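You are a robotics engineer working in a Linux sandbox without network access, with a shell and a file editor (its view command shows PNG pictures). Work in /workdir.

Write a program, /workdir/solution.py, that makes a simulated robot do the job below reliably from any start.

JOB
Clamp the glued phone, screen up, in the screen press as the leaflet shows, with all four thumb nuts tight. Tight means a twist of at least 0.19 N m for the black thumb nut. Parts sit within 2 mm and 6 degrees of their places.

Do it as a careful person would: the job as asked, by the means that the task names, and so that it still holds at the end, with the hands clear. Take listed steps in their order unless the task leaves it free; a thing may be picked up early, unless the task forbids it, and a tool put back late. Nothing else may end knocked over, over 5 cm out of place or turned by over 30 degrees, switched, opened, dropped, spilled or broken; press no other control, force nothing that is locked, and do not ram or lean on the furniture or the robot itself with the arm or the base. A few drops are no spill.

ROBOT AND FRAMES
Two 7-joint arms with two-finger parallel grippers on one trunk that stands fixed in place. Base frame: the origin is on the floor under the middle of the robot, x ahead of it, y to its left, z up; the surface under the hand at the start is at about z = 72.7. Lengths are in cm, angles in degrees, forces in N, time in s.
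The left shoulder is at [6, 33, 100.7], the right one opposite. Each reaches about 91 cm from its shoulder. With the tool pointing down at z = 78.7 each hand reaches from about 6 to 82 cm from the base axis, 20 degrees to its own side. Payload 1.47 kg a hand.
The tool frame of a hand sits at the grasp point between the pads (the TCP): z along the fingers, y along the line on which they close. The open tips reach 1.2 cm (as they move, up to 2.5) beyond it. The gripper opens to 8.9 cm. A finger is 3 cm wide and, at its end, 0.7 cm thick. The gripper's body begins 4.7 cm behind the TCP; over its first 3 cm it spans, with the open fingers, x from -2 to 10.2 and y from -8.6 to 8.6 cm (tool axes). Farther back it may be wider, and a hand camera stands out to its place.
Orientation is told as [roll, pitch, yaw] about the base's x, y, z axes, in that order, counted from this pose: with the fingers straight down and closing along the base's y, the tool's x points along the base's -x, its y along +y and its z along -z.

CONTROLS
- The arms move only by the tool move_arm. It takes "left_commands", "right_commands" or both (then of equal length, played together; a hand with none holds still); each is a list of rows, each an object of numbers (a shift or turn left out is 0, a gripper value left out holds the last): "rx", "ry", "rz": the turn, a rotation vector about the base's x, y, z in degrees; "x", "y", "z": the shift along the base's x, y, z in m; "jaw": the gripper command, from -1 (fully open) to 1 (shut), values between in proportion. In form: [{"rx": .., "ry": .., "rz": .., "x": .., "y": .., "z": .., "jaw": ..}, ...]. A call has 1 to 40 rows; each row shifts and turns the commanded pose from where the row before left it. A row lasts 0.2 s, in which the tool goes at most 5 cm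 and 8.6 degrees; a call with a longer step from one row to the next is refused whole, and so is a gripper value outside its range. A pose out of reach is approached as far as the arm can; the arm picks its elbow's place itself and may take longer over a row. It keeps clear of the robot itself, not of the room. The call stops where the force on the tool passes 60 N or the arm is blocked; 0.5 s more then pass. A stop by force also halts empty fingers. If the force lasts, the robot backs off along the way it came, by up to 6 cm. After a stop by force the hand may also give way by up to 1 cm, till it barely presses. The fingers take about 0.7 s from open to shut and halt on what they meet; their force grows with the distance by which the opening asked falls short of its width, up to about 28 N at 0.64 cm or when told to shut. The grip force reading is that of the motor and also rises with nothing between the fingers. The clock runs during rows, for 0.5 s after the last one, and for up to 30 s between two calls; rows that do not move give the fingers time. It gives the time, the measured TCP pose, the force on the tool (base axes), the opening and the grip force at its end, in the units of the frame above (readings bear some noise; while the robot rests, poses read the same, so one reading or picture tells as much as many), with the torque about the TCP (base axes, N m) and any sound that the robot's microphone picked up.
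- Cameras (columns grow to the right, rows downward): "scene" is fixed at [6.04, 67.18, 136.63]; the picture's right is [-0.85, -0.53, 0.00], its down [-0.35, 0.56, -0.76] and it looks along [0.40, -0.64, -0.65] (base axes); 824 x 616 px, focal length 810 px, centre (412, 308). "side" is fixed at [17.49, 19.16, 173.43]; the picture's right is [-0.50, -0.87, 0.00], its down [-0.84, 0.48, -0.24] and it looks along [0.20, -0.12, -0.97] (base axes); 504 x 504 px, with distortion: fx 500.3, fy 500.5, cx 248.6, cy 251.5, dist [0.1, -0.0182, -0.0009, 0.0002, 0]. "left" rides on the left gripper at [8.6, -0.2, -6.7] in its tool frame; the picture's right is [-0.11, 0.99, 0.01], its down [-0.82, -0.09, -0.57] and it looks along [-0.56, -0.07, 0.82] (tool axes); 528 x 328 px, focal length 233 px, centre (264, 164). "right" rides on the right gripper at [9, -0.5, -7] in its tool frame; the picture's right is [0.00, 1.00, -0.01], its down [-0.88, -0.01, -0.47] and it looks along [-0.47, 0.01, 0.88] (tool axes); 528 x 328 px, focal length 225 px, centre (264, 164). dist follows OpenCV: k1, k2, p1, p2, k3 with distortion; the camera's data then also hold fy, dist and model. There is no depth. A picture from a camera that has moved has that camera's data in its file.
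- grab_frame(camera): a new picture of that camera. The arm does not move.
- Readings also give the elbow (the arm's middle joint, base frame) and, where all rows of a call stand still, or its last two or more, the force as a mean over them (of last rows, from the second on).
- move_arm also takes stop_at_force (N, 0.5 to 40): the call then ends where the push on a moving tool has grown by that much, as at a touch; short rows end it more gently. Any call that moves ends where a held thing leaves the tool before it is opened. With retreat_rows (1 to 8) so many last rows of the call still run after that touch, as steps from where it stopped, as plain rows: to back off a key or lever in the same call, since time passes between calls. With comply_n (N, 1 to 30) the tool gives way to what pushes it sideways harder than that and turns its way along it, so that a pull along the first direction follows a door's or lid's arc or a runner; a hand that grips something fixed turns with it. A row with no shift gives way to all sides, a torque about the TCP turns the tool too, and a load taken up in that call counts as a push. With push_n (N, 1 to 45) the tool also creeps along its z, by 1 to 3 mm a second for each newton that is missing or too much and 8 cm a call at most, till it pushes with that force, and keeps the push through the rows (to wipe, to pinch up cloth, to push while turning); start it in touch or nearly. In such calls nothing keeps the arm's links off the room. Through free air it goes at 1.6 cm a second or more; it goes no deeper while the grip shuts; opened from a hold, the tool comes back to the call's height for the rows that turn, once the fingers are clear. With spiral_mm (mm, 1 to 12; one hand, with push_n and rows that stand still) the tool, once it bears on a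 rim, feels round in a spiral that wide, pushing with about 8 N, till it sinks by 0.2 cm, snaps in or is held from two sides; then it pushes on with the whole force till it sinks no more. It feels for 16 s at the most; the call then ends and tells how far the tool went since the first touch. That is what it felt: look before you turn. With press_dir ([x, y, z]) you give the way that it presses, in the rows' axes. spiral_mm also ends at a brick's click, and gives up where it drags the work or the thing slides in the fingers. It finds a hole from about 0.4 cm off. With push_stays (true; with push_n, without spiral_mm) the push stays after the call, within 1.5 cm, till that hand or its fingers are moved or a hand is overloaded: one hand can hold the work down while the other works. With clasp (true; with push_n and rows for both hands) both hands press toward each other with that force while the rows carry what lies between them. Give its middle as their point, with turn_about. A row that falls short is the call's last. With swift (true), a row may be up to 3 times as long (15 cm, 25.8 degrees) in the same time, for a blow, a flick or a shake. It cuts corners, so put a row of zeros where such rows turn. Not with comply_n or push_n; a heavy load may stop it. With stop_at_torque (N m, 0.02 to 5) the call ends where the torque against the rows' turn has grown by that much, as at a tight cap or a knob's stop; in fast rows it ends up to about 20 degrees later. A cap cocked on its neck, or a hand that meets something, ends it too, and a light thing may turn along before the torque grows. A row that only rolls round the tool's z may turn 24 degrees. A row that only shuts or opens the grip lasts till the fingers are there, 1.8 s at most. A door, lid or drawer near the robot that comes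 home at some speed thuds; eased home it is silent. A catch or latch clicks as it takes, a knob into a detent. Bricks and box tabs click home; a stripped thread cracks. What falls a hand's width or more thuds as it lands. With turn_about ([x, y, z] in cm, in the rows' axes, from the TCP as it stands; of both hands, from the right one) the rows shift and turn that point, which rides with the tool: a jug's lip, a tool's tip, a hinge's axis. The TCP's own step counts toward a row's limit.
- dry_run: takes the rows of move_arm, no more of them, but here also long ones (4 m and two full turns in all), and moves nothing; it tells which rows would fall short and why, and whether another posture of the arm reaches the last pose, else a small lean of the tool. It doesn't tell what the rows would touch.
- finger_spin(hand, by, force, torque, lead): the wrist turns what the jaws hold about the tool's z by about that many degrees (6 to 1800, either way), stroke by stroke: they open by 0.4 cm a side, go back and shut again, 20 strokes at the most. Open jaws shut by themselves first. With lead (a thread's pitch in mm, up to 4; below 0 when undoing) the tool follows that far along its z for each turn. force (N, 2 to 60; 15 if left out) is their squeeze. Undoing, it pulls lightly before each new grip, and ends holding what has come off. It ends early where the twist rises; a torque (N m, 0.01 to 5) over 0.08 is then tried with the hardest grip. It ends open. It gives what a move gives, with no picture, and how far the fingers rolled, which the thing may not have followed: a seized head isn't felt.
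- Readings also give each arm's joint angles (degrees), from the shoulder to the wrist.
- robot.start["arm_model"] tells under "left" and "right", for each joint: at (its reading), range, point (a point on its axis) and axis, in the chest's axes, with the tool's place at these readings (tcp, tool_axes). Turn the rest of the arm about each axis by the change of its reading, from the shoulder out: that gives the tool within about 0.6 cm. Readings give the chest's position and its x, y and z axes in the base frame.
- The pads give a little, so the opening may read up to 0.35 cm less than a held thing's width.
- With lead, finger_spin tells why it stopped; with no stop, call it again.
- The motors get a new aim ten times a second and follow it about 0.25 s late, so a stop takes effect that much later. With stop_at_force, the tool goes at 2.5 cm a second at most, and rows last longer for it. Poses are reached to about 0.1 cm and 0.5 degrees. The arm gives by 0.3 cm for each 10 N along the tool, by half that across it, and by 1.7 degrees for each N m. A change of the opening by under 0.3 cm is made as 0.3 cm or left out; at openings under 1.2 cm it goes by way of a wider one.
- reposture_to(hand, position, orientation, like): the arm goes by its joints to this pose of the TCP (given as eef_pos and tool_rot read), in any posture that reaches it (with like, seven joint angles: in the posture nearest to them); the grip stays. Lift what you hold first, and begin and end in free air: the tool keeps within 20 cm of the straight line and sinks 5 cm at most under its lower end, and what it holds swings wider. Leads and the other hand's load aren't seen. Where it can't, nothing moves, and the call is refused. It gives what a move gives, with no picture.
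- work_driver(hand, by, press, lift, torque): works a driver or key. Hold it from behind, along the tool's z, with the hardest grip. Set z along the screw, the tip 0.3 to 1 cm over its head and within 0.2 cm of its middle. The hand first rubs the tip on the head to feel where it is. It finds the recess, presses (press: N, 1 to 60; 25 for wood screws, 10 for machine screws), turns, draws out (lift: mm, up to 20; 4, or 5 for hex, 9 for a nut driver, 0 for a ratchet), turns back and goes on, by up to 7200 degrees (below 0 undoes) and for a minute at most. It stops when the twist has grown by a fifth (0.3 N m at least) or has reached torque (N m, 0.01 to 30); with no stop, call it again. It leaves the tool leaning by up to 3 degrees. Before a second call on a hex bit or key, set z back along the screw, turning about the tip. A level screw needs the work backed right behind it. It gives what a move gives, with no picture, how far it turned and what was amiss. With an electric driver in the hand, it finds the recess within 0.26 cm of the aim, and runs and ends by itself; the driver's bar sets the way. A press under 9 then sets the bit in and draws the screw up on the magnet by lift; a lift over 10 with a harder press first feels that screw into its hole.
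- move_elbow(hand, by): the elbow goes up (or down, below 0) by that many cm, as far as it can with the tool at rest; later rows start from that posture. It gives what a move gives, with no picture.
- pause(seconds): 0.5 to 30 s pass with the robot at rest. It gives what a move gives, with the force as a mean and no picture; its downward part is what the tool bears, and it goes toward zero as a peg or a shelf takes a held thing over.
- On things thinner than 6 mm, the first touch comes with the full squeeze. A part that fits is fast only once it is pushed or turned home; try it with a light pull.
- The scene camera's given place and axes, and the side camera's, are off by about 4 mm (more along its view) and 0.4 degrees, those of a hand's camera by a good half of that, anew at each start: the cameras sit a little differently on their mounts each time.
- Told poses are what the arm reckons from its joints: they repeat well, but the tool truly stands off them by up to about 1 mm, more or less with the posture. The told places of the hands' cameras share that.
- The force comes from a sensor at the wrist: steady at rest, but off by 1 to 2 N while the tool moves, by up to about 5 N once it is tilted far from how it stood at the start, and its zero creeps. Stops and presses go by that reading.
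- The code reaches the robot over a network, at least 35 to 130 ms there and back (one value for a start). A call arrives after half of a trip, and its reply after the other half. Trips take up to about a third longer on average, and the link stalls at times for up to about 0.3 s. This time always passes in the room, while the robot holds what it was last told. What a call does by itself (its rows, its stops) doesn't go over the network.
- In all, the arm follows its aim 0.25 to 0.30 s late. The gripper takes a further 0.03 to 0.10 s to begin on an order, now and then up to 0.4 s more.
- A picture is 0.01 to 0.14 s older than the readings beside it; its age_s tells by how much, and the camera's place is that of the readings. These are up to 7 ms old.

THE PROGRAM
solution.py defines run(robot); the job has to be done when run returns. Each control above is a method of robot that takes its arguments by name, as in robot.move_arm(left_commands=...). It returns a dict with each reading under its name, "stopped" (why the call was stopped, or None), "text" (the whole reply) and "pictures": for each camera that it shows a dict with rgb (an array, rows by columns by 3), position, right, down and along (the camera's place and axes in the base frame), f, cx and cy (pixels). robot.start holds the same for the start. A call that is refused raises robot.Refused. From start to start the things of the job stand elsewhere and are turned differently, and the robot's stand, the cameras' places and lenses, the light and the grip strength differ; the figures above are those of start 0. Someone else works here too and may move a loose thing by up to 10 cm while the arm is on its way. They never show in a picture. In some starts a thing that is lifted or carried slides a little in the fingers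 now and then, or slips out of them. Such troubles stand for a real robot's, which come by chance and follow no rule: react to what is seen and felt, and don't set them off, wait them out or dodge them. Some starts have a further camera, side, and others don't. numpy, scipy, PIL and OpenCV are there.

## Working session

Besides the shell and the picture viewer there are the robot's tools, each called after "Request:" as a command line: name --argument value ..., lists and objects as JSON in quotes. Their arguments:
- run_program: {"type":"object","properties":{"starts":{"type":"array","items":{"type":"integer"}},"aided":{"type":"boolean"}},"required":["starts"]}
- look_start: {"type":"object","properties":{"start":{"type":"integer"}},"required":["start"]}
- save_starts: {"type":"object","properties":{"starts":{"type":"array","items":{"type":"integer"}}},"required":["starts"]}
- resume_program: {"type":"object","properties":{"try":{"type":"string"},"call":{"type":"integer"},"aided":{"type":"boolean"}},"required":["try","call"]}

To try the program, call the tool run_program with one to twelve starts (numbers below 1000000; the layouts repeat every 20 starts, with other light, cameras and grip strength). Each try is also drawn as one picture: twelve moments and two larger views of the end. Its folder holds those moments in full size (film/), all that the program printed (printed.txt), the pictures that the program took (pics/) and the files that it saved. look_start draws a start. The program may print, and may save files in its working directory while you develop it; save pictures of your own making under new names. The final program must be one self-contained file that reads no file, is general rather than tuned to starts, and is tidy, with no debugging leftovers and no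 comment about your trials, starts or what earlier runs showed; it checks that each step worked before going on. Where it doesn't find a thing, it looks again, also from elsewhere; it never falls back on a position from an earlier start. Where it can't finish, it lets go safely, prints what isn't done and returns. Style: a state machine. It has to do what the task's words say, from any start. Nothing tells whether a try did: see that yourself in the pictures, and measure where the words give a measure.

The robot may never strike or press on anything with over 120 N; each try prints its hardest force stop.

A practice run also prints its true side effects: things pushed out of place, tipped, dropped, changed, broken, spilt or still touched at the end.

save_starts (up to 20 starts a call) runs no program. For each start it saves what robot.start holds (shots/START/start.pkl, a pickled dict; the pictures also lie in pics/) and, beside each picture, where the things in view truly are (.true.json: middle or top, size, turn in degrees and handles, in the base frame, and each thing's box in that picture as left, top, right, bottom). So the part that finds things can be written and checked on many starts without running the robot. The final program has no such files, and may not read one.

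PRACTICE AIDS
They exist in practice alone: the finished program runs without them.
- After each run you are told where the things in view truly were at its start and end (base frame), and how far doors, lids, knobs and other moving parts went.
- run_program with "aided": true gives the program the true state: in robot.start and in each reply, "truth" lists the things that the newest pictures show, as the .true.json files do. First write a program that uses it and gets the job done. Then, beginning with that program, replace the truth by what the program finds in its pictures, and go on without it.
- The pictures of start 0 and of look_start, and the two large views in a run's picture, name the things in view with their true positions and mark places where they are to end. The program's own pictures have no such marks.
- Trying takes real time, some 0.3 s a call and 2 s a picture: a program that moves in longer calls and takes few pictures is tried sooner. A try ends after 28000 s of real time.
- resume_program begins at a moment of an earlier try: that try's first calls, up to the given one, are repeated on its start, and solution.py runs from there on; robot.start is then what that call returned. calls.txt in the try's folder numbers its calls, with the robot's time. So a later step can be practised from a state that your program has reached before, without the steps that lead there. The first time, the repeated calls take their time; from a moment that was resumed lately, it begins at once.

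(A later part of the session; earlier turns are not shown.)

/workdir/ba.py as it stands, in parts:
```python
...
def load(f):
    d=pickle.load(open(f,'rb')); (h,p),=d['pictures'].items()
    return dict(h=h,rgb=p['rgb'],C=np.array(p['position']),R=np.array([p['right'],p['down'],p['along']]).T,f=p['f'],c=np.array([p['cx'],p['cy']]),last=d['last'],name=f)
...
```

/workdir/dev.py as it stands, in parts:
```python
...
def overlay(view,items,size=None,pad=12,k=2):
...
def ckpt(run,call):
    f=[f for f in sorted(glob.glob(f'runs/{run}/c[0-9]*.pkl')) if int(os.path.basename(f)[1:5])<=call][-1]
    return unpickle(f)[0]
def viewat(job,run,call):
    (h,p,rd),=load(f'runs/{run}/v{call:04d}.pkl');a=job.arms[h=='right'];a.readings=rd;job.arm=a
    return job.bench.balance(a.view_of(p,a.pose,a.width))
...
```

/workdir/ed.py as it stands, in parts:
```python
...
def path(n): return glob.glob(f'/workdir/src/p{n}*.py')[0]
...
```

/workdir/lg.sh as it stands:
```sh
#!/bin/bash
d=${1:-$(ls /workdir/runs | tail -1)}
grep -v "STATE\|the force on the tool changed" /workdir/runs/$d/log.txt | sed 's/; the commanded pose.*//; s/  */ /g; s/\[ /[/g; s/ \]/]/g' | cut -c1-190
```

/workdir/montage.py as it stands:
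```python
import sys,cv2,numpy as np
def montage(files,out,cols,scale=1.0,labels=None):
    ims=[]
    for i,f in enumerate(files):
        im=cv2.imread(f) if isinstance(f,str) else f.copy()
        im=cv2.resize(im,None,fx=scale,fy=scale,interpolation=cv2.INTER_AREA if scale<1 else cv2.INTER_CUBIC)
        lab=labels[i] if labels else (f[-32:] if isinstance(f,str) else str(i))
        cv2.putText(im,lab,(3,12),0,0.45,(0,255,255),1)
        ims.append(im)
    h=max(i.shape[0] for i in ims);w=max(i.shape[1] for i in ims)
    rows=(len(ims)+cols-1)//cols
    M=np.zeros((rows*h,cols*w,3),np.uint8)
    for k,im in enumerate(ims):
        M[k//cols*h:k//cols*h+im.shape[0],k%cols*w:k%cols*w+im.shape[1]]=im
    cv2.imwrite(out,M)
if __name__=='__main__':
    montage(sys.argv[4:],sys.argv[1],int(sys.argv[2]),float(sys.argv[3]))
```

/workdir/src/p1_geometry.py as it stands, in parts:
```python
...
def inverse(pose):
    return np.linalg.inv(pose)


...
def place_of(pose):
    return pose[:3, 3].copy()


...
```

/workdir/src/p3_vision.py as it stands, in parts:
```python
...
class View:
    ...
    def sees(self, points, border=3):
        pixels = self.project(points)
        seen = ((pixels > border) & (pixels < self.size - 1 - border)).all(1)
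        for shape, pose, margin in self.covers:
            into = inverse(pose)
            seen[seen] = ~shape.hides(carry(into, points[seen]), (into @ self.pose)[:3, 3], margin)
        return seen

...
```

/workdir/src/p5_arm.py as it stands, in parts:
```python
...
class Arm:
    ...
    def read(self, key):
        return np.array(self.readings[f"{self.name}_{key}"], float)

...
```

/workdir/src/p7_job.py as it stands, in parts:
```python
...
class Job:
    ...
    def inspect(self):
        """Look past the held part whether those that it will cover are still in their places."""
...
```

```bash
cd /workdir && cat src/p1_geometry.py dbg.py dev.py && sed -n 1,266p src/p2_models.py
```

```text
"""Clamp the glued phone in the screen press, in the leaflet's order.

Dowels, mould, phone, foam pad, stop sleeves, pressure plate, washers, thumb nuts.

Each hand's camera is calibrated on its own fingers. Every thing is then located by
fitting the edges of its model to pictures, and every part is guided home by a picture
that shows both the part and the press. Lengths are in cm, angles in degrees.
"""
import contextlib
import copy
import itertools
from dataclasses import dataclass, replace
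from enum import Enum, auto
from functools import cached_property

import cv2
import numpy as np
from scipy.spatial.transform import Rotation

# ---------------------------------------------------------------- geometry

X, Y, Z = np.eye(3)


def unit(v):
    return v / np.maximum(np.linalg.norm(v, axis=-1, keepdims=True), 1e-9)


def wrap(angle):
    return (angle + 180) % 360 - 180


def shifted(vector):
    pose = np.eye(4)
    pose[:3, 3] = vector
    return pose


def turned(vector, about=(0, 0, 0)):
    pose = np.eye(4)
    pose[:3, :3] = cv2.Rodrigues(np.radians(np.asarray(vector, float)))[0]
    pose[:3, 3] = about - pose[:3, :3] @ about
    return pose


def inverse(pose):
    return np.linalg.inv(pose)


def carry(pose, points):
    return np.asarray(points) @ pose[:3, :3].T + pose[:3, 3]


def place_of(pose):
    return pose[:3, 3].copy()


def turn_between(a, b):
    """The rotation vector, in base axes, that turns pose a like pose b."""
    return Rotation.from_matrix(b[:3, :3] @ a[:3, :3].T).as_rotvec(degrees=True)


def distance(a, b):
    return np.linalg.norm(a[:3, 3] - b[:3, 3])


def angle_between(u, v):
    return np.degrees(np.arccos(np.clip(u @ v, -1, 1)))


def swing_between(u, v):
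    """The least rotation vector that turns direction u into v."""
    return unit(np.cross(u, v)) * angle_between(u, v)


def heading(v):
    return np.degrees(np.arctan2(v[1], v[0]))


def yaw_of(pose):
    return heading(pose[:3, 0])


def tilt_of(pose):
    return angle_between(pose[:3, 2], Z)


def level(position, yaw=0.0):
    return shifted(position) @ turned(Z * yaw)


def compass(count):
    """So many level unit vectors, evenly spread."""
    a = np.arange(count) * 2 * np.pi / count
    return np.c_[np.cos(a), np.sin(a), 0 * a]


def spread(low, high, step):
    return np.linspace(low, high, int(np.ceil((high - low) / step)) + 1)


def lattice(*axes):
    return np.stack(np.meshgrid(*axes, indexing="ij"), -1).reshape(-1, len(axes))


import pickle, time, os
np.set_printoptions(precision=2, suppress=True, linewidth=250)
CALLS = [0]
def log(*a):
    with open("log.txt", "a") as f:
        print(f"[{CALLS[0]}]", *[round(float(x), 3) if isinstance(x, (float, np.floating)) else x for x in a], file=f)
class Counted:
    def __init__(s, r):
        s.r, s.start, s.Refused, s.last = r, r.start, r.Refused, r.start
    def __getattr__(s, n):
        if n.startswith('__'): raise AttributeError(n)
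        def f(**k):
            CALLS[0] += 1
            o = getattr(s.r, n)(**k)
            if n == "grab_frame":
                pickle.dump(dict(o, last={k: v for k, v in s.last.items() if k != "pictures"}), open(f"v{CALLS[0]:04d}.pkl", "wb"))
            elif n != "dry_run":
                s.last = o
                if o["stopped"]: log("  stop:", o["stopped"][:170])
            return o
        return f
RESUME = None
def checkpoint(job, state):
    r = job.robot
    for o in [job] + job.arms: o.robot = None
    for a in job.arms: a.readings = {k: v for k, v in a.readings.items() if k != "pictures"}
    class P(pickle.Pickler):
        def persistent_id(s, o):
            return o.__name__ if isinstance(o, type) and globals().get(o.__name__) is o else None
    P(open(f"c{CALLS[0]:04d}_{state.name}.pkl", "wb")).dump((job, state.name, CALLS[0]))
    for o in [job] + job.arms: o.robot = r
def unpickle(f):
    class U(pickle.Unpickler):
        def persistent_load(s, n): return globals()[n]
    return U(open(f, "rb")).load()
def restore(robot):
    job, state, CALLS[0] = unpickle(RESUME)
    for o in [job] + job.arms: o.robot = robot
    for a in job.arms: a.readings = robot.start if "left_eef_pos" in robot.start else a.readings
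    return job, State[state]
def resume(robot):
    job, state = restore(robot)
    job.run(state)
def resume(robot):
    job, state = restore(robot)
    job.bench.set_scale(job.bench.scale); vars(job.bench).setdefault('base', job.bench.kit)
    for k, v in vars(Job(robot)).items(): vars(job).setdefault(k, v)
    job.run(state)
def resume(robot):
    job, state = restore(robot)
    job.bench.set_scale(job.bench.scale); vars(job.bench).setdefault('base', job.bench.kit)
    fresh = Job(robot)
    for k, v in vars(fresh).items(): vars(job).setdefault(k, v)
    for a, b in zip(job.arms, fresh.arms):
        for k, v in vars(b).items(): vars(a).setdefault(k, v)
    job.state = state
    job.run()
def resume(robot):
    job, state = restore(robot)
    job.bench.set_scale(job.bench.scale); vars(job.bench).setdefault('doubted', [])
    fresh = Job(robot)
    for k, v in vars(fresh).items(): vars(job).setdefault(k, v)
    for a, b in zip(job.arms, fresh.arms):
        for k, v in vars(b).items(): vars(a).setdefault(k, v)
    job.state = state
    job.run()
import glob,pickle,json,os,sys,time
exec(''.join(open(f).read() for f in sorted(glob.glob('/workdir/src/p*.py'))))
exec(open('/workdir/dbg.py').read())
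from montage import montage
np.set_printoptions(precision=2,suppress=True,linewidth=200)
def overlay(view,items,size=None,pad=12,k=2):
    P=[]
    for shape,pose in items:
        e=shape.edges_from((inverse(pose)@view.pose)[:3,3],view.focal);p=carry(pose,e[:,:3]);P.append(view.project(p[view.sees(p)]))
    im=np.clip(view.image[...,::-1],0,255).astype(np.uint8);lo=np.zeros(2)
    if size and len(P[0]):
        lo=np.maximum(P[0].min(0)-pad,0).astype(int);hi=(P[0].max(0)+pad).astype(int);im=im[lo[1]:hi[1],lo[0]:hi[0]]
    if size: k=size/max(im.shape)
    im=cv2.resize(im,None,fx=k,fy=k,interpolation=cv2.INTER_CUBIC)
    for j,uv in enumerate(P):
        for q in (uv-lo+.5)*k: cv2.circle(im,(int(q[0]),int(q[1])),1 if k>3 else 0,[(0,255,255),(255,0,255),(0,255,0)][j%3],-1)
    return im
DOWN_=np.diag([-1.,1.,-1.,1.])
def toolpose(rd,h):
    p=shifted(rd[h+'_eef_pos']);p[:3,:3]=Rotation.from_euler('xyz',rd[h+'_tool_rot'],degrees=True).as_matrix();return p@DOWN_
def load(pattern):
    out=[]
    for f in sorted(glob.glob(pattern)):
        d=pickle.load(open(f,'rb'));(h,p),=d['pictures'].items();out.append((h,p,d['last']))
    return out
def calib(D):
    M=inverse(toolpose(D[0][2],D[0][0]))@camera_pose(D[0][1])
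    F=fit([finger_outline(rd[h+'_width']) for h,p,rd in D],np.eye(4),[View(p,M) for h,p,rd in D],(0.15,0.15,0.3),0.15,axes=M[:3,:3],pivot=place_of(M),slack=0.1,noise=1.0)
    return inverse(M)@inverse(F.pose)@M
def mkviews(D,E):
    V=[]
    for h,p,rd in D:
        v=View(p,camera_pose(p)@E);v.covers.append((finger_shape(rd[h+'_width']),toolpose(rd,h),0.15));V.append(v)
    return V
def survey(s):
    V=[]
    for c in 'lr':
        D=load(f'runs/006_start{s}/{c}?.pkl');V+=mkviews(D,calib(D))
    return V
NAMES={'brass dowel':'dowel','blue mould':'mould','glued phone':'phone','foam pad':'pad','clear pressure plate':'plate','red stop sleeve':'sleeve','white washer':'washer','black thumb nut':'nut'}
def truth(s):
    T={}
    for f in glob.glob(f'shots/{s}/pics/*.true.json'):
        for t in json.load(open(f))['things']:
            if t['name'] in NAMES: T[tuple(t['centre'])]=t
    return list(T.values())
def bench(s):
    V=survey(s);kit,sc=pickle.load(open(f'tmp/kit{s}.pkl','rb'))
    kit[2,3]={1:74.6,5:72.9,8:74.42,9:72.92,10:73.2,13:74.27}[s]+1.335*sc-.15
    k=fit(tray_shape().add(press_shape()).scaled(sc),kit,V,(.2,.2,0),(0,0,.3),stretch=.01,slack=1.)
    B=Bench(k.pose,sc*k.scale)
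    for v in V: B.balance(v)
    return B,V
def log(*a): print(*a)
def ckpt(run,call):
    f=[f for f in sorted(glob.glob(f'runs/{run}/c[0-9]*.pkl')) if int(os.path.basename(f)[1:5])<=call][-1]
    return unpickle(f)[0]
def viewat(job,run,call):
    (h,p,rd),=load(f'runs/{run}/v{call:04d}.pkl');a=job.arms[h=='right'];a.readings=rd;job.arm=a
    return job.bench.balance(a.view_of(p,a.pose,a.width))
def zoom(v,items,centre,half=30,k=8):
    u=np.clip(v.project(np.array([centre]))[0].round().astype(int),half,v.size-half);im=cv2.resize(v.image[u[1]-half:u[1]+half,u[0]-half:u[0]+half,::-1].astype(np.uint8),None,fx=k,fy=k,interpolation=cv2.INTER_CUBIC)
    for j,(S,P) in enumerate(items):
        e=carry(P,S.edges_from((inverse(P)@v.pose)[:3,3],v.focal)[:,:3])
        for w in (v.project(e[v.sees(e)])-u+half+.5)*k: cv2.circle(im,(int(w[0]),int(w[1])),1,[(0,255,255),(255,0,255),(0,255,0)][j%3],-1)
    return im
Arm.offset=np.zeros(3); Arm.lost=False
Bench.doubted=[]
# ---------------------------------------------------------------- models

class Shape:
    """Upright blocks and posts with marks on them: their edges and their surface."""

    def __init__(self):
        # An edge sample: point, step along the edge, normals of both faces, and the
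        # height of the side face where the edge shows against that face too.
        self.edges = np.zeros((0, 13))
        self.solids = np.zeros((0, 8))  # middle, half sizes, whether round, whether clear
        self.cloud = np.zeros((0, 3))

    def _edge(self, points, steps, face, side, rim=0.0):
        columns = [np.broadcast_to(c, points.shape) for c in (points, steps, face, side)]
        self.edges = np.vstack([self.edges, np.c_[np.hstack(columns), [rim] * len(points)]])

    def line(self, a, b, face=Z, side=Z, rim=0.0, step=0.25):
        a, b = np.array(a, float), np.array(b, float)
        count = int(np.clip(np.linalg.norm(b - a) / step, 3, 100))
        points = a + np.outer(np.arange(count) + 0.5, b - a) / count
        self._edge(points, (b - a) / count, face, side, rim)
        return self

    def ring(self, x, y, z, radius, face=Z, outline=False, rim=0.0):
        out = compass(int(12 + 20 * radius))
        steps = np.cross(Z, out) * 2 * np.pi * radius / len(out)
        self._edge([x, y, z] + out * radius, steps, face, out if outline else face, rim)
        return self

    def frame(self, x, y, z, hx, hy, corner=0.1, face=Z, outline=False, rim=0.0):
        for out, far, half in ((X, hx, hy), (-X, hx, hy), (Y, hy, hx), (-Y, hy, hx)):
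            middle, along = [x, y, z] + out * far, np.cross(Z, out) * (half - corner)
            self.line(middle - along, middle + along, face, out if outline else face, rim)
        return self

    def block(self, x, y, hx, hy, low, high, corner=0.1, rim=False, clear=False):
        self.frame(x, y, high, hx, hy, corner, Z, True, rim * (high - low))
        self.frame(x, y, low, hx, hy, corner, -Z, True)
        if high - low > 1.5:
            for a, b in CORNERS:
                foot = np.array([x + a * (hx - 0.04), y + b * (hy - 0.04), low + 0.2])
                self.line(foot, foot + Z * (high - low - 0.4), a * X, b * Y)
        solid = [x, y, (low + high) / 2, hx, hy, (high - low) / 2, False, clear]
        self.solids = np.vstack([self.solids, solid])
        xs, ys = spread(-hx, hx, 0.5), spread(-hy, hy, 0.5)
        points = np.vstack([lattice(xs, [-hy, hy], [low, high]),
                            lattice([-hx, hx], ys, [low, high]),
                            lattice(xs[2:-1:2], ys[2:-1:2], [low, high])])
        self.cloud = np.vstack([self.cloud, points + [x, y, 0]])
        return self

    def post(self, x, y, radius, low, high, chamfer=0.0, rim=False):
        self.ring(x, y, high - chamfer, radius, Z, True, rim * (high - low))
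        self.ring(x, y, low + chamfer, radius, -Z, True)
        solid = [x, y, (low + high) / 2, radius, radius, (high - low) / 2 - chamfer, True, False]
        self.solids = np.vstack([self.solids, solid])
        out = compass(int(6 + 10 * radius)) * radius
        self.cloud = np.vstack([self.cloud] + [out + [x, y, z] for z in spread(low, high, 1)])
        return self

    def add(self, other, offset=(0, 0, 0), scale=1.0):
        edges, solids = other.edges.copy(), other.solids.copy()
        for rows in (edges, solids):
            rows[:, :6] *= np.resize(scale, 6)
            rows[:, :3] += offset
        self.edges = np.vstack([self.edges, edges])
        self.solids = np.vstack([self.solids, solids])
        self.cloud = np.vstack([self.cloud, other.cloud * scale + offset])
        return self

    def scaled(self, scale):
        return Shape().add(self, scale=scale)

    @property
    def middle(self):
        return (self.cloud.min(0) + self.cloud.max(0)) / 2

    def hides(self, points, eye, grow=-0.01):
        """Which of the points the shape covers, seen from the eye."""
        hidden = np.zeros(len(points), bool)
        ray = eye - points + 1e-9
        for solid in self.solids[self.solids[:, 7] == 0]:
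            start, half = points - solid[:3], solid[3:6] + grow
            a, b = (-half - start) / ray, (half - start) / ray
            enter = np.maximum(np.minimum(a, b).max(1), 0)
            leave = np.minimum(np.maximum(a, b).min(1), 1)
            if solid[6]:
                square = (ray[:, :2] ** 2).sum(1)
                nearest = -(start[:, :2] * ray[:, :2]).sum(1) / square
                chord = nearest ** 2 - ((start[:, :2] ** 2).sum(1) - half[0] ** 2) / square
                chord = np.sqrt(np.maximum(chord, 0))
                enter = np.maximum(enter, nearest - chord)
                leave = np.minimum(leave, nearest + chord)
            hidden |= enter < leave
        return hidden

    def edges_from(self, eye, focal):
        """Points and steps of the edges that a camera at the eye sees."""
        edges = self.edges
        look = eye - edges[:, :3]
        face, side = (look * edges[:, 6:9]).sum(1), (look * edges[:, 9:12]).sum(1)
        mark = (edges[:, 6:9] == edges[:, 9:12]).all(1)
        apart = edges[:, 12] * side * focal / (look ** 2).sum(1) > 3
        seen = [edges[(face * side < 0) | ((face > 0) & (mark | apart)), :6]]
        for x, y, z, radius, _, half in self.solids[self.solids[:, 6] > 0, :6]:
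            toward = (eye - [x, y, z]) * [1, 1, 0]
            cosine = radius / max(np.linalg.norm(toward), 1e-6)
            count = int(2 * half / 0.15)
            if cosine < 0.9 and count:
                heights = np.outer(((np.arange(count) + 0.5) * 2 / count - 1) * half, Z)
                for sine in np.sqrt(1 - cosine ** 2) * np.array([-1, 1]):
                    out = cosine * unit(toward) + sine * np.cross(Z, unit(toward))
                    seen.append(np.c_[[x, y, z] + radius * out + heights, [Z * 0.15] * count])
        seen = np.vstack(seen)
        return seen[~self.hides(seen[:, :3], eye)]


# The kit at scale 1. Its frame: the middle of the press's top face, x toward the leaflet.
CORNERS = ((1, 1), (-1, -1), (1, -1), (-1, 1))
STUDS = [(5.63 * a, 4.66 * b) for a, b in CORNERS]
HOLES = [(6.99, 0.0), (-6.99, 0.0)]
HOLE_DEPTH = 0.89
THREAD, PITCH = 0.82, 0.125  # a nut slides down its stud till it is THREAD above the washer
TABLE_GUESS = 72.7  # the height of the table that the job tells; pictures refine it
STUD_TOP, TRAY_TOP, TABLE_TOP = 4.64, -1.335, -2.09
TRAY = (-2.385, 0.12, 14.39, 33.96)  # middle and half sizes, as for those below
PRESS = (0.0, 0.0, 8.925, 6.395)
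LABEL = (11.1, 27.0, 0.8, 6.1)
RISERS = [(1.05, 12.6, 5.8, 1.92), (2.0, 21.6, 4.62, 1.92), (1.05, 30.1, 5.8, 1.92),
          (3.65, -16.5, 4.35, 3.35)]
RISER_TOP = -0.56
PEG_ROW = (-10.45, -16.42, -22.39, -28.36)
WASHER_PEGS = [(-7.8, y) for y in PEG_ROW]
SLEEVE_PEGS = [(-12.0, y) for y in (10.5, 15.85, 21.2, 26.5)]
SOCKETS = [(-13.1, 3.8), (-13.1, -3.8)]
LEAFLET_HALF, LEAFLET_HEIGHT, LEAFLET_LEAN = 20.5, 30.0, 30.0
HEIGHTS = dict(dowel=2.62, mould=0.47, phone=0.76, pad=0.57, sleeve=1.87, plate=0.76,
               washer=0.4, nut=1.45)


def press_shape():
    shape = Shape().block(*PRESS, TRAY_TOP + 0.1, 0, rim=True)
    for x, y in STUDS:
        shape.post(x, y, 0.38, -0.1, STUD_TOP, chamfer=0.08).ring(x, y, STUD_TOP, 0.275)
    for x, y in HOLES:
        shape.ring(x, y, 0, 0.405)
    return shape


def tray_shape():
    return Shape().block(*TRAY, TABLE_TOP, TRAY_TOP, rim=True)


def holders_shape():
    """The pegs, sockets and risers that are fixed on the tray."""
    shape = Shape()
    for x, y in WASHER_PEGS:
        shape.post(x, y, 0.7, TRAY_TOP, RISER_TOP).post(x, y, 0.33, RISER_TOP, -0.15)
    for y in PEG_ROW:
        shape.post(-13.35, y, 0.3, TRAY_TOP, -0.4)
    for x, y in SLEEVE_PEGS:
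        shape.post(x, y, 0.33, TRAY_TOP, -0.2)
    for x, y in SOCKETS:
        shape.post(x, y, 0.8, TRAY_TOP, -0.5)
    for riser in RISERS:
        shape.block(*riser, TRAY_TOP, RISER_TOP)
    return shape


def leaflet_shape():
    """The leaning card; its origin is the middle of its lower edge."""
    up = turned(Y * LEAFLET_LEAN)[:3, 2]
    front, across = np.cross(up, Y), Y * LEAFLET_HALF
    shape = Shape().line(-across, across, front, front)
    for foot in (-across, across):
        shape.line(foot, foot + up * LEAFLET_HEIGHT, front, front)
    grid = lattice(spread(0, LEAFLET_HEIGHT, 1.5), spread(-LEAFLET_HALF, LEAFLET_HALF, 1.5))
    shape.cloud = grid @ [up, Y]
    return shape


def part_shape(kind):
    """A part; its origin is the middle of its underside, x its long axis."""
    shape, top = Shape(), HEIGHTS[kind]
    if kind == "dowel":
        shape.post(0, 0, 0.375, 0, top, chamfer=0.08)
    elif kind == "sleeve":
        shape.post(0, 0, 0.85, 0, top, rim=True).ring(0, 0, top, 0.43).ring(0, 0, 0, 0.43, -Z)
    elif kind == "washer":
        shape.post(0, 0, 1.045, 0, top, rim=True).ring(0, 0, top, 0.445)
    elif kind == "nut":
        shape.post(0, 0, 1.4, 0.5, top).post(0, 0, 0.8, 0, 0.5)
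        shape.ring(0, 0, top, 0.38).ring(0, 0, top, 0.61)
    elif kind == "phone":
        shape.block(0, 0, 5.87, 2.78, 0, top, corner=0.7, rim=True)
        shape.frame(-0.204, 0, top, 4.835, 2.506)  # the screen; the earpiece is toward +x
    elif kind == "plate":
        shape.block(0, 0, 7.35, 6.1, 0, top, corner=0.6, clear=True)
        shape.block(0, 0, 2.86, 0.71, top, 2.85)
    elif kind == "pad":
        shape.block(0, 0, 7.92, 2.7, 0, top, corner=0.7)
    elif kind == "mould":
        shape.block(0, 0, 7.92, 2.8, 0, top, corner=0.7)
        for a, b in CORNERS:
            shape.block(4.25 * a, 3.02 * b, 0.68, 0.18, 0, 0.76)
        for a in (-1, 1):
            shape.block(6.1 * a, 0, 0.15, 2.1, top, 0.76)
    if kind in ("mould", "pad"):
        for x, y in HOLES:
            shape.ring(x, y, top, 0.45 if kind == "pad" else 0.425)
    return shape


def lying(kind, scale):
    """The pose of a round part on its side, along x, in the frame of the spot under it."""
    return (shifted(Z * WIDTHS[kind] * scale / 2) @ turned(Y * 90)
            @ shifted(-Z * HEIGHTS[kind] * scale / 2))


def overturned(kind, scale):
    """The same for a round part that is upside down."""
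    return turned(X * 180, Z * HEIGHTS[kind] * scale / 2)


def tip_reach(width):
    """How far the fingertips reach beyond the TCP at an opening."""
    return np.sqrt(5.37 ** 2 - (width / 2 - 0.927) ** 2) - 2.896


def finger_outline(width):
    """The fingers' edges that the hand's camera sees against the room, in the tool frame."""
    shape = Shape()
    for a, b in (((-1.368, 0.017, -3.2), (-1.368, 0.017, -0.5)),
                 ((-1.1, 0.017, 0), (1.0, 0.017, 0)),
                 ((1.577, 0.27, 0), (1.577, 0.52, 0)),
                 ((1.7, 0.693, -0.4), (1.7, 0.693, -1.3)),
                 ((0.894, 1.391, -2.0), (0.894, 1.391, -3.1))):
        for side in (-1, 1):
            ends = (np.array([a, b]) + [0, width / 2, tip_reach(width)]) * [1, side, 1]
            shape.line(*ends, X, X, step=0.1)
    return shape


def finger_boxes(width, play=0.0):
    """Fingers and knuckles in the tool frame (middles, half sizes), as they open by play."""
    gap, tip = width / 2, tip_reach(width)
    return np.array([(0, side * (gap + hy + play / 4), tip - back, hx, hy + play / 4, hz)
                     for side in (-1, 1) for back, hx, hy, hz in (
                         (0.8, 1.55, 0.35, 0.8), (2.7, 1.6, 0.5, 1.1),
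                         (4.9, 1.7, 1.4, 1.1), (7.5, 1.7, 2.3, 1.5))])


def finger_shape(width):
    shape = Shape()
    shape.solids = np.pad(finger_boxes(width), ((0, 0), (0, 2)))
    return shape


SKIN = 0.16  # fingertips touch a surface when pictures put them this far above it
HAND_BOXES = np.array([(8.9, 0, -6.9, 1.8, 2.2, 1.2),  # camera
                       (8.0, 0, -11.0, 4.3, 2.2, 3.5),  # its back and bracket
                       (0, 0, -7.5, 3.2, 5.8, 2.5),  # housing
                       (0, 0, -20.0, 4.4, 6.2, 10.0),  # wrist
                       (-5.4, 0, -12.6, 1.7, 2.2, 2.7)])  # box on the housing's back
```

```bash
cd /workdir && cat src/p5_arm.py; ls runs/061_start240 | tail -20; ./lg.sh 061_start240 | tail -60
```

```text
# ---------------------------------------------------------------- arms

DOWN = np.diag([-1.0, 1.0, -1.0, 1.0])  # the tool at roll, pitch and yaw 0
FULL_OPEN = 8.88
HAND_LENGTH = 24.7  # from the TCP to the wrist
GIVE = 0.015  # cm by which the arm gives across the tool, for each newton


class Setback(Exception):
    """A step did not go as meant."""


def tool_pose(position, yaw, lean=0.0):
    """At yaw 180 the camera is on the far side of the hand; leaning raises it."""
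    return level(position, yaw) @ DOWN @ turned(Y * lean)


def tool_yaw(pose):
    return heading(pose[:3, 1]) - 90


def tool_lean(pose):
    return np.degrees(np.arcsin(pose[2, 0]))


def withdrawn(pose, way):
    """The tool's pose so much farther up, without a shift along the line on which it closes."""
    return shifted(way * unit(Z - pose[:3, 1] * pose[2, 1])) @ pose


def rows_for(poses):
    """Rows of move_arm that lead from the first of these poses through the others."""
    return [dict(zip(("x", "y", "z", "rx", "ry", "rz"),
                     np.r_[(place_of(b) - place_of(a)) / 100, turn_between(a, b)].tolist()))
            for a, b in zip(poses, poses[1:])]


def jaw_row(width):
    return dict(jaw=float(np.clip(1 - 2 * width / FULL_OPEN, -1, 1)))


class Arm:
    def __init__(self, robot, name):
        self.robot, self.name = robot, name
        self.side = 1 if name == "left" else -1
        self.shoulder = np.array([6.0, 33.0 * self.side, 100.7])
        self.home = tool_pose([38, 44 * self.side, 106], 180)
        self.readings = robot.start
        self.mount_error = np.eye(4)
        self.offset = np.zeros(3)  # of the tool from where the joints put it
        self.gripped = (0, 0)  # the openings between which the fingers have their part
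        self.lost = False  # whether a thing has left the fingers since they last moved
        self.tare = 0.0  # the upward force that the sensor last told in free air

    def read(self, key):
        return np.array(self.readings[f"{self.name}_{key}"], float)

    @property
    def pose(self):
        pose = shifted(self.read("eef_pos") + self.offset)
        pose[:3, :3] = Rotation.from_euler("xyz", self.read("tool_rot"), degrees=True).as_matrix()
        return pose @ DOWN

    @property
    def width(self):
        return float(self.read("width"))

    def above(self, pose):
        return self.pose[2, 3] - pose[2, 3]

    def twist_about(self, point):
        """The torque on the tool about an upright axis through the point, in N m."""
        lever = (place_of(self.pose) - point) / 100
        return self.read("ft_torque")[2] + np.cross(lever, self.read("force"))[2]

    def posture(self, pose):
        """With the elbow up: the reach to spare, the wrist's bend and its twist from the middle."""
        axis = pose[:3, 2]
        wrist = place_of(pose) - HAND_LENGTH * axis - self.shoulder
        forearm = wrist
        for _ in range(3):
            joint = wrist - 7.6 * unit(forearm - axis * (forearm @ axis))
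            span, out = np.linalg.norm(joint), unit(joint)
            droop = np.arccos(min((span ** 2 + 35.2 ** 2 - 29.8 ** 2) / (70.4 * span), 1)) + 0.22
            forearm = np.cos(droop) * out - np.sin(droop) * unit(Z - out * out[2])
        return min(63.8 - span, (span - 11.5) / 2), angle_between(forearm, axis), heading(forearm @ pose[:3, :3])

    def between(self, start, goal, step=3.5, turn=7.5):
        """Poses along a straight way that turns the hand the way its last joint can."""
        spin = wrap(tool_yaw(goal) - tool_yaw(start))
        swing = turn_between(start, turned(-Z * spin) @ goal)
        way, origin = place_of(goal) - place_of(start), place_of(start)

        def poses(spin, count):
            return [shifted(way * s) @ turned(Z * spin * s, origin) @ turned(swing * s, origin)
                    @ start for s in np.linspace(0, 1, count + 1)]

        def worst_twist(spin):
            return np.abs(np.unwrap([self.posture(p)[2] for p in poses(spin, 10)], period=360)).max()

        if abs(spin) > 15 or np.linalg.norm(way) > 15:
            spin = min(spin, spin - 360 * np.sign(spin), key=worst_twist)
        steps = max(np.linalg.norm(way) / step, (abs(spin) + np.linalg.norm(swing)) / turn)
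        return poses(spin, int(steps) + 1)[1:]

    def call(self, control, **arguments):
        """Use a control; gives why it was stopped, or None."""
        self.readings = getattr(self.robot, control)(**arguments)
        self.lost |= "left the tool" in (self.readings["stopped"] or "")
        return self.readings["stopped"]

    def play(self, rows, **options):
        for first in range(0, len(rows), 40):
            stopped = self.call("move_arm", **{f"{self.name}_commands": rows[first:first + 40]},
                                **options)
            if stopped:
                return stopped
        return None

    def follow(self, poses, width=None, **options):
        """Go through the poses and come to rest; gives why it was stopped, or None."""
        rows = rows_for([self.pose] + poses) + [{}, {}]
        if width is not None:
            rows[0].update(jaw_row(width))
        return self.play(rows, **options)

    def go(self, goal, width=None, step=3.5, **options):
        return self.follow(self.between(self.pose, goal, step), width, **options)

    def feel(self, goal, force=5.0, step=0.12, **options):
        """Go slowly toward the goal; tells whether something was met."""
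        return bool(self.go(goal, step=step, stop_at_force=force, **options))

    def shift(self, way, step=0.6):
        return self.go(shifted(way) @ self.pose, step=step)

    def bear_down(self, force, seconds, poses=(), **options):
        """Creep straight down till the tool pushes with this force, through the poses and after."""
        rows = rows_for([self.pose, *poses]) + [{}] * round(5 * seconds)
        self.play(rows, push_n=min(force + self.tare, 45), press_dir=[0, 0, -1], **options)
        if self.lost:
            raise Setback("the part has left the fingers")

    def sink(self, goal, force, **options):
        """Creep down past the goal's height, unless the tool bears first; tells whether it did."""
        while self.above(goal) > 0:
            before = self.pose
            self.bear_down(force, 1.6 + 0.8 * self.above(goal), **options)
            if self.above(before) > -0.1 or self.read("force")[2] > self.tare + force / 2:
                break
        return self.above(goal) <= 0

    def set_width(self, width):
        self.play([jaw_row(width)])
        self.lost = False

    def grip(self, width, squeeze=None):
        """Shut the fingers on a part, on a soft one only by so much; tells whether they have it."""
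        soft = squeeze is not None
        self.gripped = max(width - (1.0 if soft else 0.4), 0.12), width + 0.25
        self.set_width(width - (squeeze if soft else 0.8))
        for _ in range(10 * soft):  # the fingers may bounce on it for a while
            before, self.lost = self.width, False
            if not self.play([{}] * 4) and abs(self.width - before) < 0.06:
                break
        return self.holding

    @property
    def holding(self):
        """Whether the opening suits the part; soft ones give so much that it takes a look too."""
        return not self.lost and self.gripped[0] < self.width < self.gripped[1]

    def tuck_elbow(self):
        """Raise the elbow where it has swung far aside, above all outward, into the room."""
        out = unit(carry(self.pose, -Z * HAND_LENGTH) - self.shoulder)
        elbow, up = self.read("elbow") - self.shoulder, unit(Z - out * out[2])
        swing = self.side * np.degrees(np.arctan2(np.cross(up, out) @ elbow, up @ elbow))
        if not -40 < swing < 20:
            before = self.pose  #DBG
            with contextlib.suppress(self.robot.Refused):
                self.call("move_elbow", hand=self.name, by=20)
            elbow = self.read("elbow") - self.shoulder; log("tuck", self.name, round(swing), round(self.side * np.degrees(np.arctan2(np.cross(up, out) @ elbow, up @ elbow))), distance(before, self.pose))  #DBG

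    def can_follow(self, poses):
        picks = np.unique(np.linspace(0, len(poses) - 1, 40).round().astype(int))
        rows = rows_for([self.pose] + [poses[i] for i in picks])
        try:
            reply = self.robot.dry_run(**{f"{self.name}_commands": rows})
        except self.robot.Refused:
            return False
        if "every row" not in reply["text"]: log("dry", reply["text"][:300])  #DBG
        return f"{self.name} hand would fall short" not in reply["text"]

    def picture(self):
        return self.robot.grab_frame(camera=self.name)["pictures"][self.name]

    def view_of(self, picture, pose, width):
        view = View(picture, shifted(self.offset) @ camera_pose(picture) @ self.mount_error)
        view.covers.append((finger_shape(width), pose, 0.02))
        return view

    def look(self):
        return self.view_of(self.picture(), self.pose, self.width)

    def calibrate(self, shots):
        """Find how the camera truly sits from the fingers in its (picture, pose, width) shots."""
        mounts = [inverse(pose) @ shifted(self.offset) @ camera_pose(picture) for picture, pose, _ in shots]
        views = [View(picture, mount) for (picture, _, _), mount in zip(shots, mounts)]
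        mount = mounts[0]
        fingers = fit([finger_outline(width) for _, _, width in shots], np.eye(4), views,
                      (0.15, 0.15, 0.3), 0.2, axes=mount[:3, :3], pivot=place_of(mount),
                      slack=0.1, noise=0.8)
        if fingers.score > 0.6:
            self.mount_error = inverse(fingers.pose @ mount) @ mount
        log("mount", self.name, place_of(self.mount_error), turn_between(np.eye(4), self.mount_error), fingers.score)  #DBG

    def unwind(self):
        """From anywhere in free air, take the usual posture at the resting place."""
        turn = Rotation.from_matrix((self.home @ DOWN)[:3, :3]).as_euler("xyz", degrees=True)
        self.call("reposture_to", hand=self.name, position=place_of(self.home).tolist(),
                  orientation=turn.tolist(), like=[-20, -35, 0, 135, 0, 75, -20])


v0204.pkl
v0206.pkl
v0208.pkl
v0210.pkl
v0216.pkl
v0218.pkl
v0220.pkl
v0222.pkl
v0226.pkl
v0228.pkl
v0230.pkl
v0232.pkl
v0238.pkl
v0240.pkl
v0242.pkl
v0244.pkl
v0249.pkl
v0251.pkl
v0253.pkl
v0255.pkl
[138] MOVE mould left 0.124 relays 0 [52.23 14.3 74.44] yaw/lean [184. -0. 179. 0.] seat 0
[140] seen [-0.06 -0.01 -0.11] 0.0 [0.93 0.88] [-0. -0. 0.] 0.864
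[142] seen [-0.01 -0.01 0.] 0.0 [0.91 0.88] [-0.04 -0. 0.] 0.798
[144] down [0.03 -0.01 -0.04] False
[146] grip -0.335 3.3 [-0.4 -2. 2.7]
[150] press [0.05 0.11 0.] [-0.12 0.06 -0.09] 0.929 733 
[150] presence dowel 1 0.979 0.024 34 0.0
[150] presence dowel 0 1.0 0.012 44 0.0
[152] held [-0.01 0.02 0.] [-0.1 -0.43 0.2] 0.845 [-0.02 0.02 0.01] [-0.14 -0.45 0.21] 0.841
[152] press [0.04 -0. 0.] [0.07 0.04 -0.05] 0.964 375 
[153] stop: stopped in row 4 (left hand): the held thing left the tool
[153] short [49.79 0.49 84.15] [49.86 0.48 84.13] [-0. -0.03 -0.09] [4.7 27.2 35.7 108.6 -20.8 50.2 50.6]
[153] SETBACK stopped in row 4 (left hand): the held thing left the tool
[169] tuck right -40 -13 0.068
[176] again [0.1 -0.13 0.] 0.143 0.878 0
[176] stock mould [49.94 0.48 75.82] t7 q0.74
[176] stock phone [52.05 22.15 74.48] t0 q0.73
[176] stock pad [51.18 30.72 74.38] t0 q0.86
[176] stock nut [46.86 -27.6 74.05] t0 q0.95 [33.85 -11.46 74.05] t0 q0.91 [32.57 -35.49 73.3] t0 q0.82 [31.21 -0.89 73.35] t4 q0.65
[176] stock plate [54.94 -14.74 74.48] t0 q0.78
[176] stock sleeve [33.91 28.51 74.26] t0 q0.95 [35.62 20.84 74.26] t0 q0.95 [34.62 37.27 73.5] t0 q0.87
[176] stock washer [42.02 -15.92 74.3] t0 q0.96 [42.03 -9.94 74.3] t0 q0.93 [41.85 -28. 74.3] t0 q0.85 [41.91 -21.96 74.3] t0 q0.85
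[177] MOVE mould right 0.148 relays 0 [49.94 0.48 75.82] yaw/lean [180. -7. 179. 0.] seat 0
[180] seen [0.05 -0.12 0.05] 7.15 [0.93 0.84] [-0. 0. -0.] 0.867
[182] seen [-0.01 0.03 -0.03] 6.88 [0.9 0.84] [-0.03 0.01 -0.01] 0.794
[184] down [0.01 0.01 -0.] False
[186] grip 0.015 16.5 [0.5 -0.1 -0.4]
[188] stop: stopped in row 4 (right hand): the held thing left the tool
[188] short [49.84 0.59 85.16] [49.88 0.58 85.16] [0.1 -0.1 0.01] [14.3 25.5 26.2 105.8 -13.9 52.1 47.6]
[188] SETBACK stopped in row 4 (right hand): the held thing left the tool
[210] again [0.05 -0.06 0.] 0.096 0.795 0
[210] stock mould
[210] stock mould [49.9 -0.39 76.31] t26 q0.77
[210] stock phone [52.03 22.16 74.48] t0 q0.83
[210] stock pad [51.15 30.71 74.38] t0 q0.94 [54.92 30.67 74.38] t0 q0.54
[210] stock nut [33.83 -11.43 74.05] t0 q0.89 [46.86 -27.55 74.05] t0 q0.88 [32.6 -35.43 73.3] t0 q0.78 [31.26 -0.95 73.3] t0 q0.68
[210] stock plate [54.94 -14.73 74.48] t0 q0.93
[210] stock sleeve [33.84 28.49 74.26] t0 q0.96 [31.2 4.6 73.5] t0 q0.92 [35.55 20.86 74.26] t0 q0.90 [34.54 37.2 73.5] t0 q0.88
[210] stock washer [41.9 -21.91 74.3] t0 q0.90 [42. -15.89 74.3] t0 q0.82 [41.84 -27.94 74.3] t0 q0.80 [42. -9.93 74.3] t0 q0.79
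[210] SETBACK no mould is within reach 
[232] again [0.09 -0.11 0.] 0.156 0.83 0
[232] stock mould [49.88 -0.15 75.17] t5 q0.56
[232] stock phone [52.05 22.16 74.48] t0 q0.87
[232] stock pad [51.14 30.71 74.38] t0 q0.94 [54.64 30.65 74.38] t0 q0.51
[232] stock nut [46.85 -27.58 74.05] t0 q0.93 [33.84 -11.46 74.05] t0 q0.92 [32.58 -35.46 73.3] t0 q0.77 [31.26 -0.99 73.3] t0 q0.67
[232] stock plate [54.9 -14.69 74.48] t0 q0.76
[232] stock sleeve [35.57 20.84 74.26] t0 q0.96 [33.86 28.5 74.26] t0 q0.96 [31.23 4.53 73.5] t0 q0.92 [34.55 37.21 73.5] t0 q0.90
[232] stock washer [41.9 -21.95 74.3] t0 q0.91 [42.01 -15.91 74.3] t0 q0.91 [41.99 -9.95 74.3] t0 q0.87 [41.84 -27.97 74.3] t0 q0.78
[232] SETBACK no mould is within reach 
[248] tuck left -40 -14 0.124
[255] again [0.07 -0.11 0.] 0.138 0.846 0
[255] stock mould
[255] stock mould [50.05 -0.35 75.54] t22 q0.77
[255] stock phone [52.03 22.15 74.48] t0 q0.87
[255] stock pad [51.16 30.72 74.38] t0 q0.88
[255] stock nut [33.85 -11.45 74.05] t0 q0.86 [46.85 -27.52 74.05] t0 q0.81 [32.57 -35.39 73.3] t0 q0.73 [31.2 -0.88 73.3] t0 q0.58
[255] stock plate [54.94 -14.67 74.48] t0 q0.81
[255] stock sleeve [33.89 28.53 74.26] t0 q0.94 [35.6 20.85 74.26] t0 q0.94 [34.59 37.3 73.5] t0 q0.85 [31.24 4.58 73.5] t0 q0.72
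[255] stock washer [42.03 -15.93 74.3] t0 q0.96 [42.02 -9.9 74.3] t0 q0.91 [41.91 -21.96 74.3] t0 q0.85 [41.84 -27.99 74.3] t0 q0.76
[255] SETBACK no mould is within reach 
```

```bash
cd /workdir && cat t89.py && cat > t90.py <<'E'
exec(open('dev.py').read())
run='061_start240'
job=ckpt(run,210);B=job.bench
m=[p for p in B.loose if p.kind=='mould'][0]
print(inverse(B.base)@m.pose, B.scale)
ims=[]
for f in sorted(glob.glob(f'runs/{run}/v0*.pkl')):
    c=int(os.path.basename(f)[1:5])
    if 190<c<=210:
        v=viewat(job,run,c)
        if v.sees(place_of(m.pose)[None],10)[0]:
            ims.append(overlay(v,[(B.shapes['mould'],m.pose)],size=500,pad=30));print(c)
montage(ims,3,'tmp/m.png') if False else None
import inspect;print(inspect.getsource(montage))
pickle.dump(ims,open('tmp/ims.pkl','wb'))
E
python t90.py
```

```text
exec(open('dev.py').read())
d=sys.argv[1]; fs=sorted(glob.glob(f'runs/{d}/v*.pkl'))
ims=[];labs=[]
for n in map(int,sys.argv[4:]):
    f=min(fs,key=lambda f:abs(int(f[-8:-4])-n))
    (h,p,rd),=load(f); ims.append(p['rgb'][...,::-1].copy()); labs.append(f[-8:-4]+h)
montage(ims,'tmp/m.png',int(sys.argv[2]),float(sys.argv[3]),labs)
[[ 1.    0.04 -0.01  0.03]
 [-0.04  0.9  -0.44 -0.86]
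 [-0.01  0.44  0.9   1.44]
 [ 0.    0.    0.    1.  ]] 0.9973961768749918
194
198
200
204
208
210
def montage(files,out,cols,scale=1.0,labels=None):
    ims=[]
    for i,f in enumerate(files):
        im=cv2.imread(f) if isinstance(f,str) else f.copy()
        im=cv2.resize(im,None,fx=scale,fy=scale,interpolation=cv2.INTER_AREA if scale<1 else cv2.INTER_CUBIC)
        lab=labels[i] if labels else (f[-32:] if isinstance(f,str) else str(i))
        cv2.putText(im,lab,(3,12),0,0.45,(0,255,255),1)
        ims.append(im)
    h=max(i.shape[0] for i in ims);w=max(i.shape[1] for i in ims)
    rows=(len(ims)+cols-1)//cols
    M=np.zeros((rows*h,cols*w,3),np.uint8)
    for k,im in enumerate(ims):
        M[k//cols*h:k//cols*h+im.shape[0],k%cols*w:k%cols*w+im.shape[1]]=im
    cv2.imwrite(out,M)
```

```bash
cd /workdir && python - <<'E'
import pickle
from montage import montage
montage(pickle.load(open('tmp/ims.pkl','rb')),'tmp/m.png',3,0.9)
E
```

```text
(no output)
```

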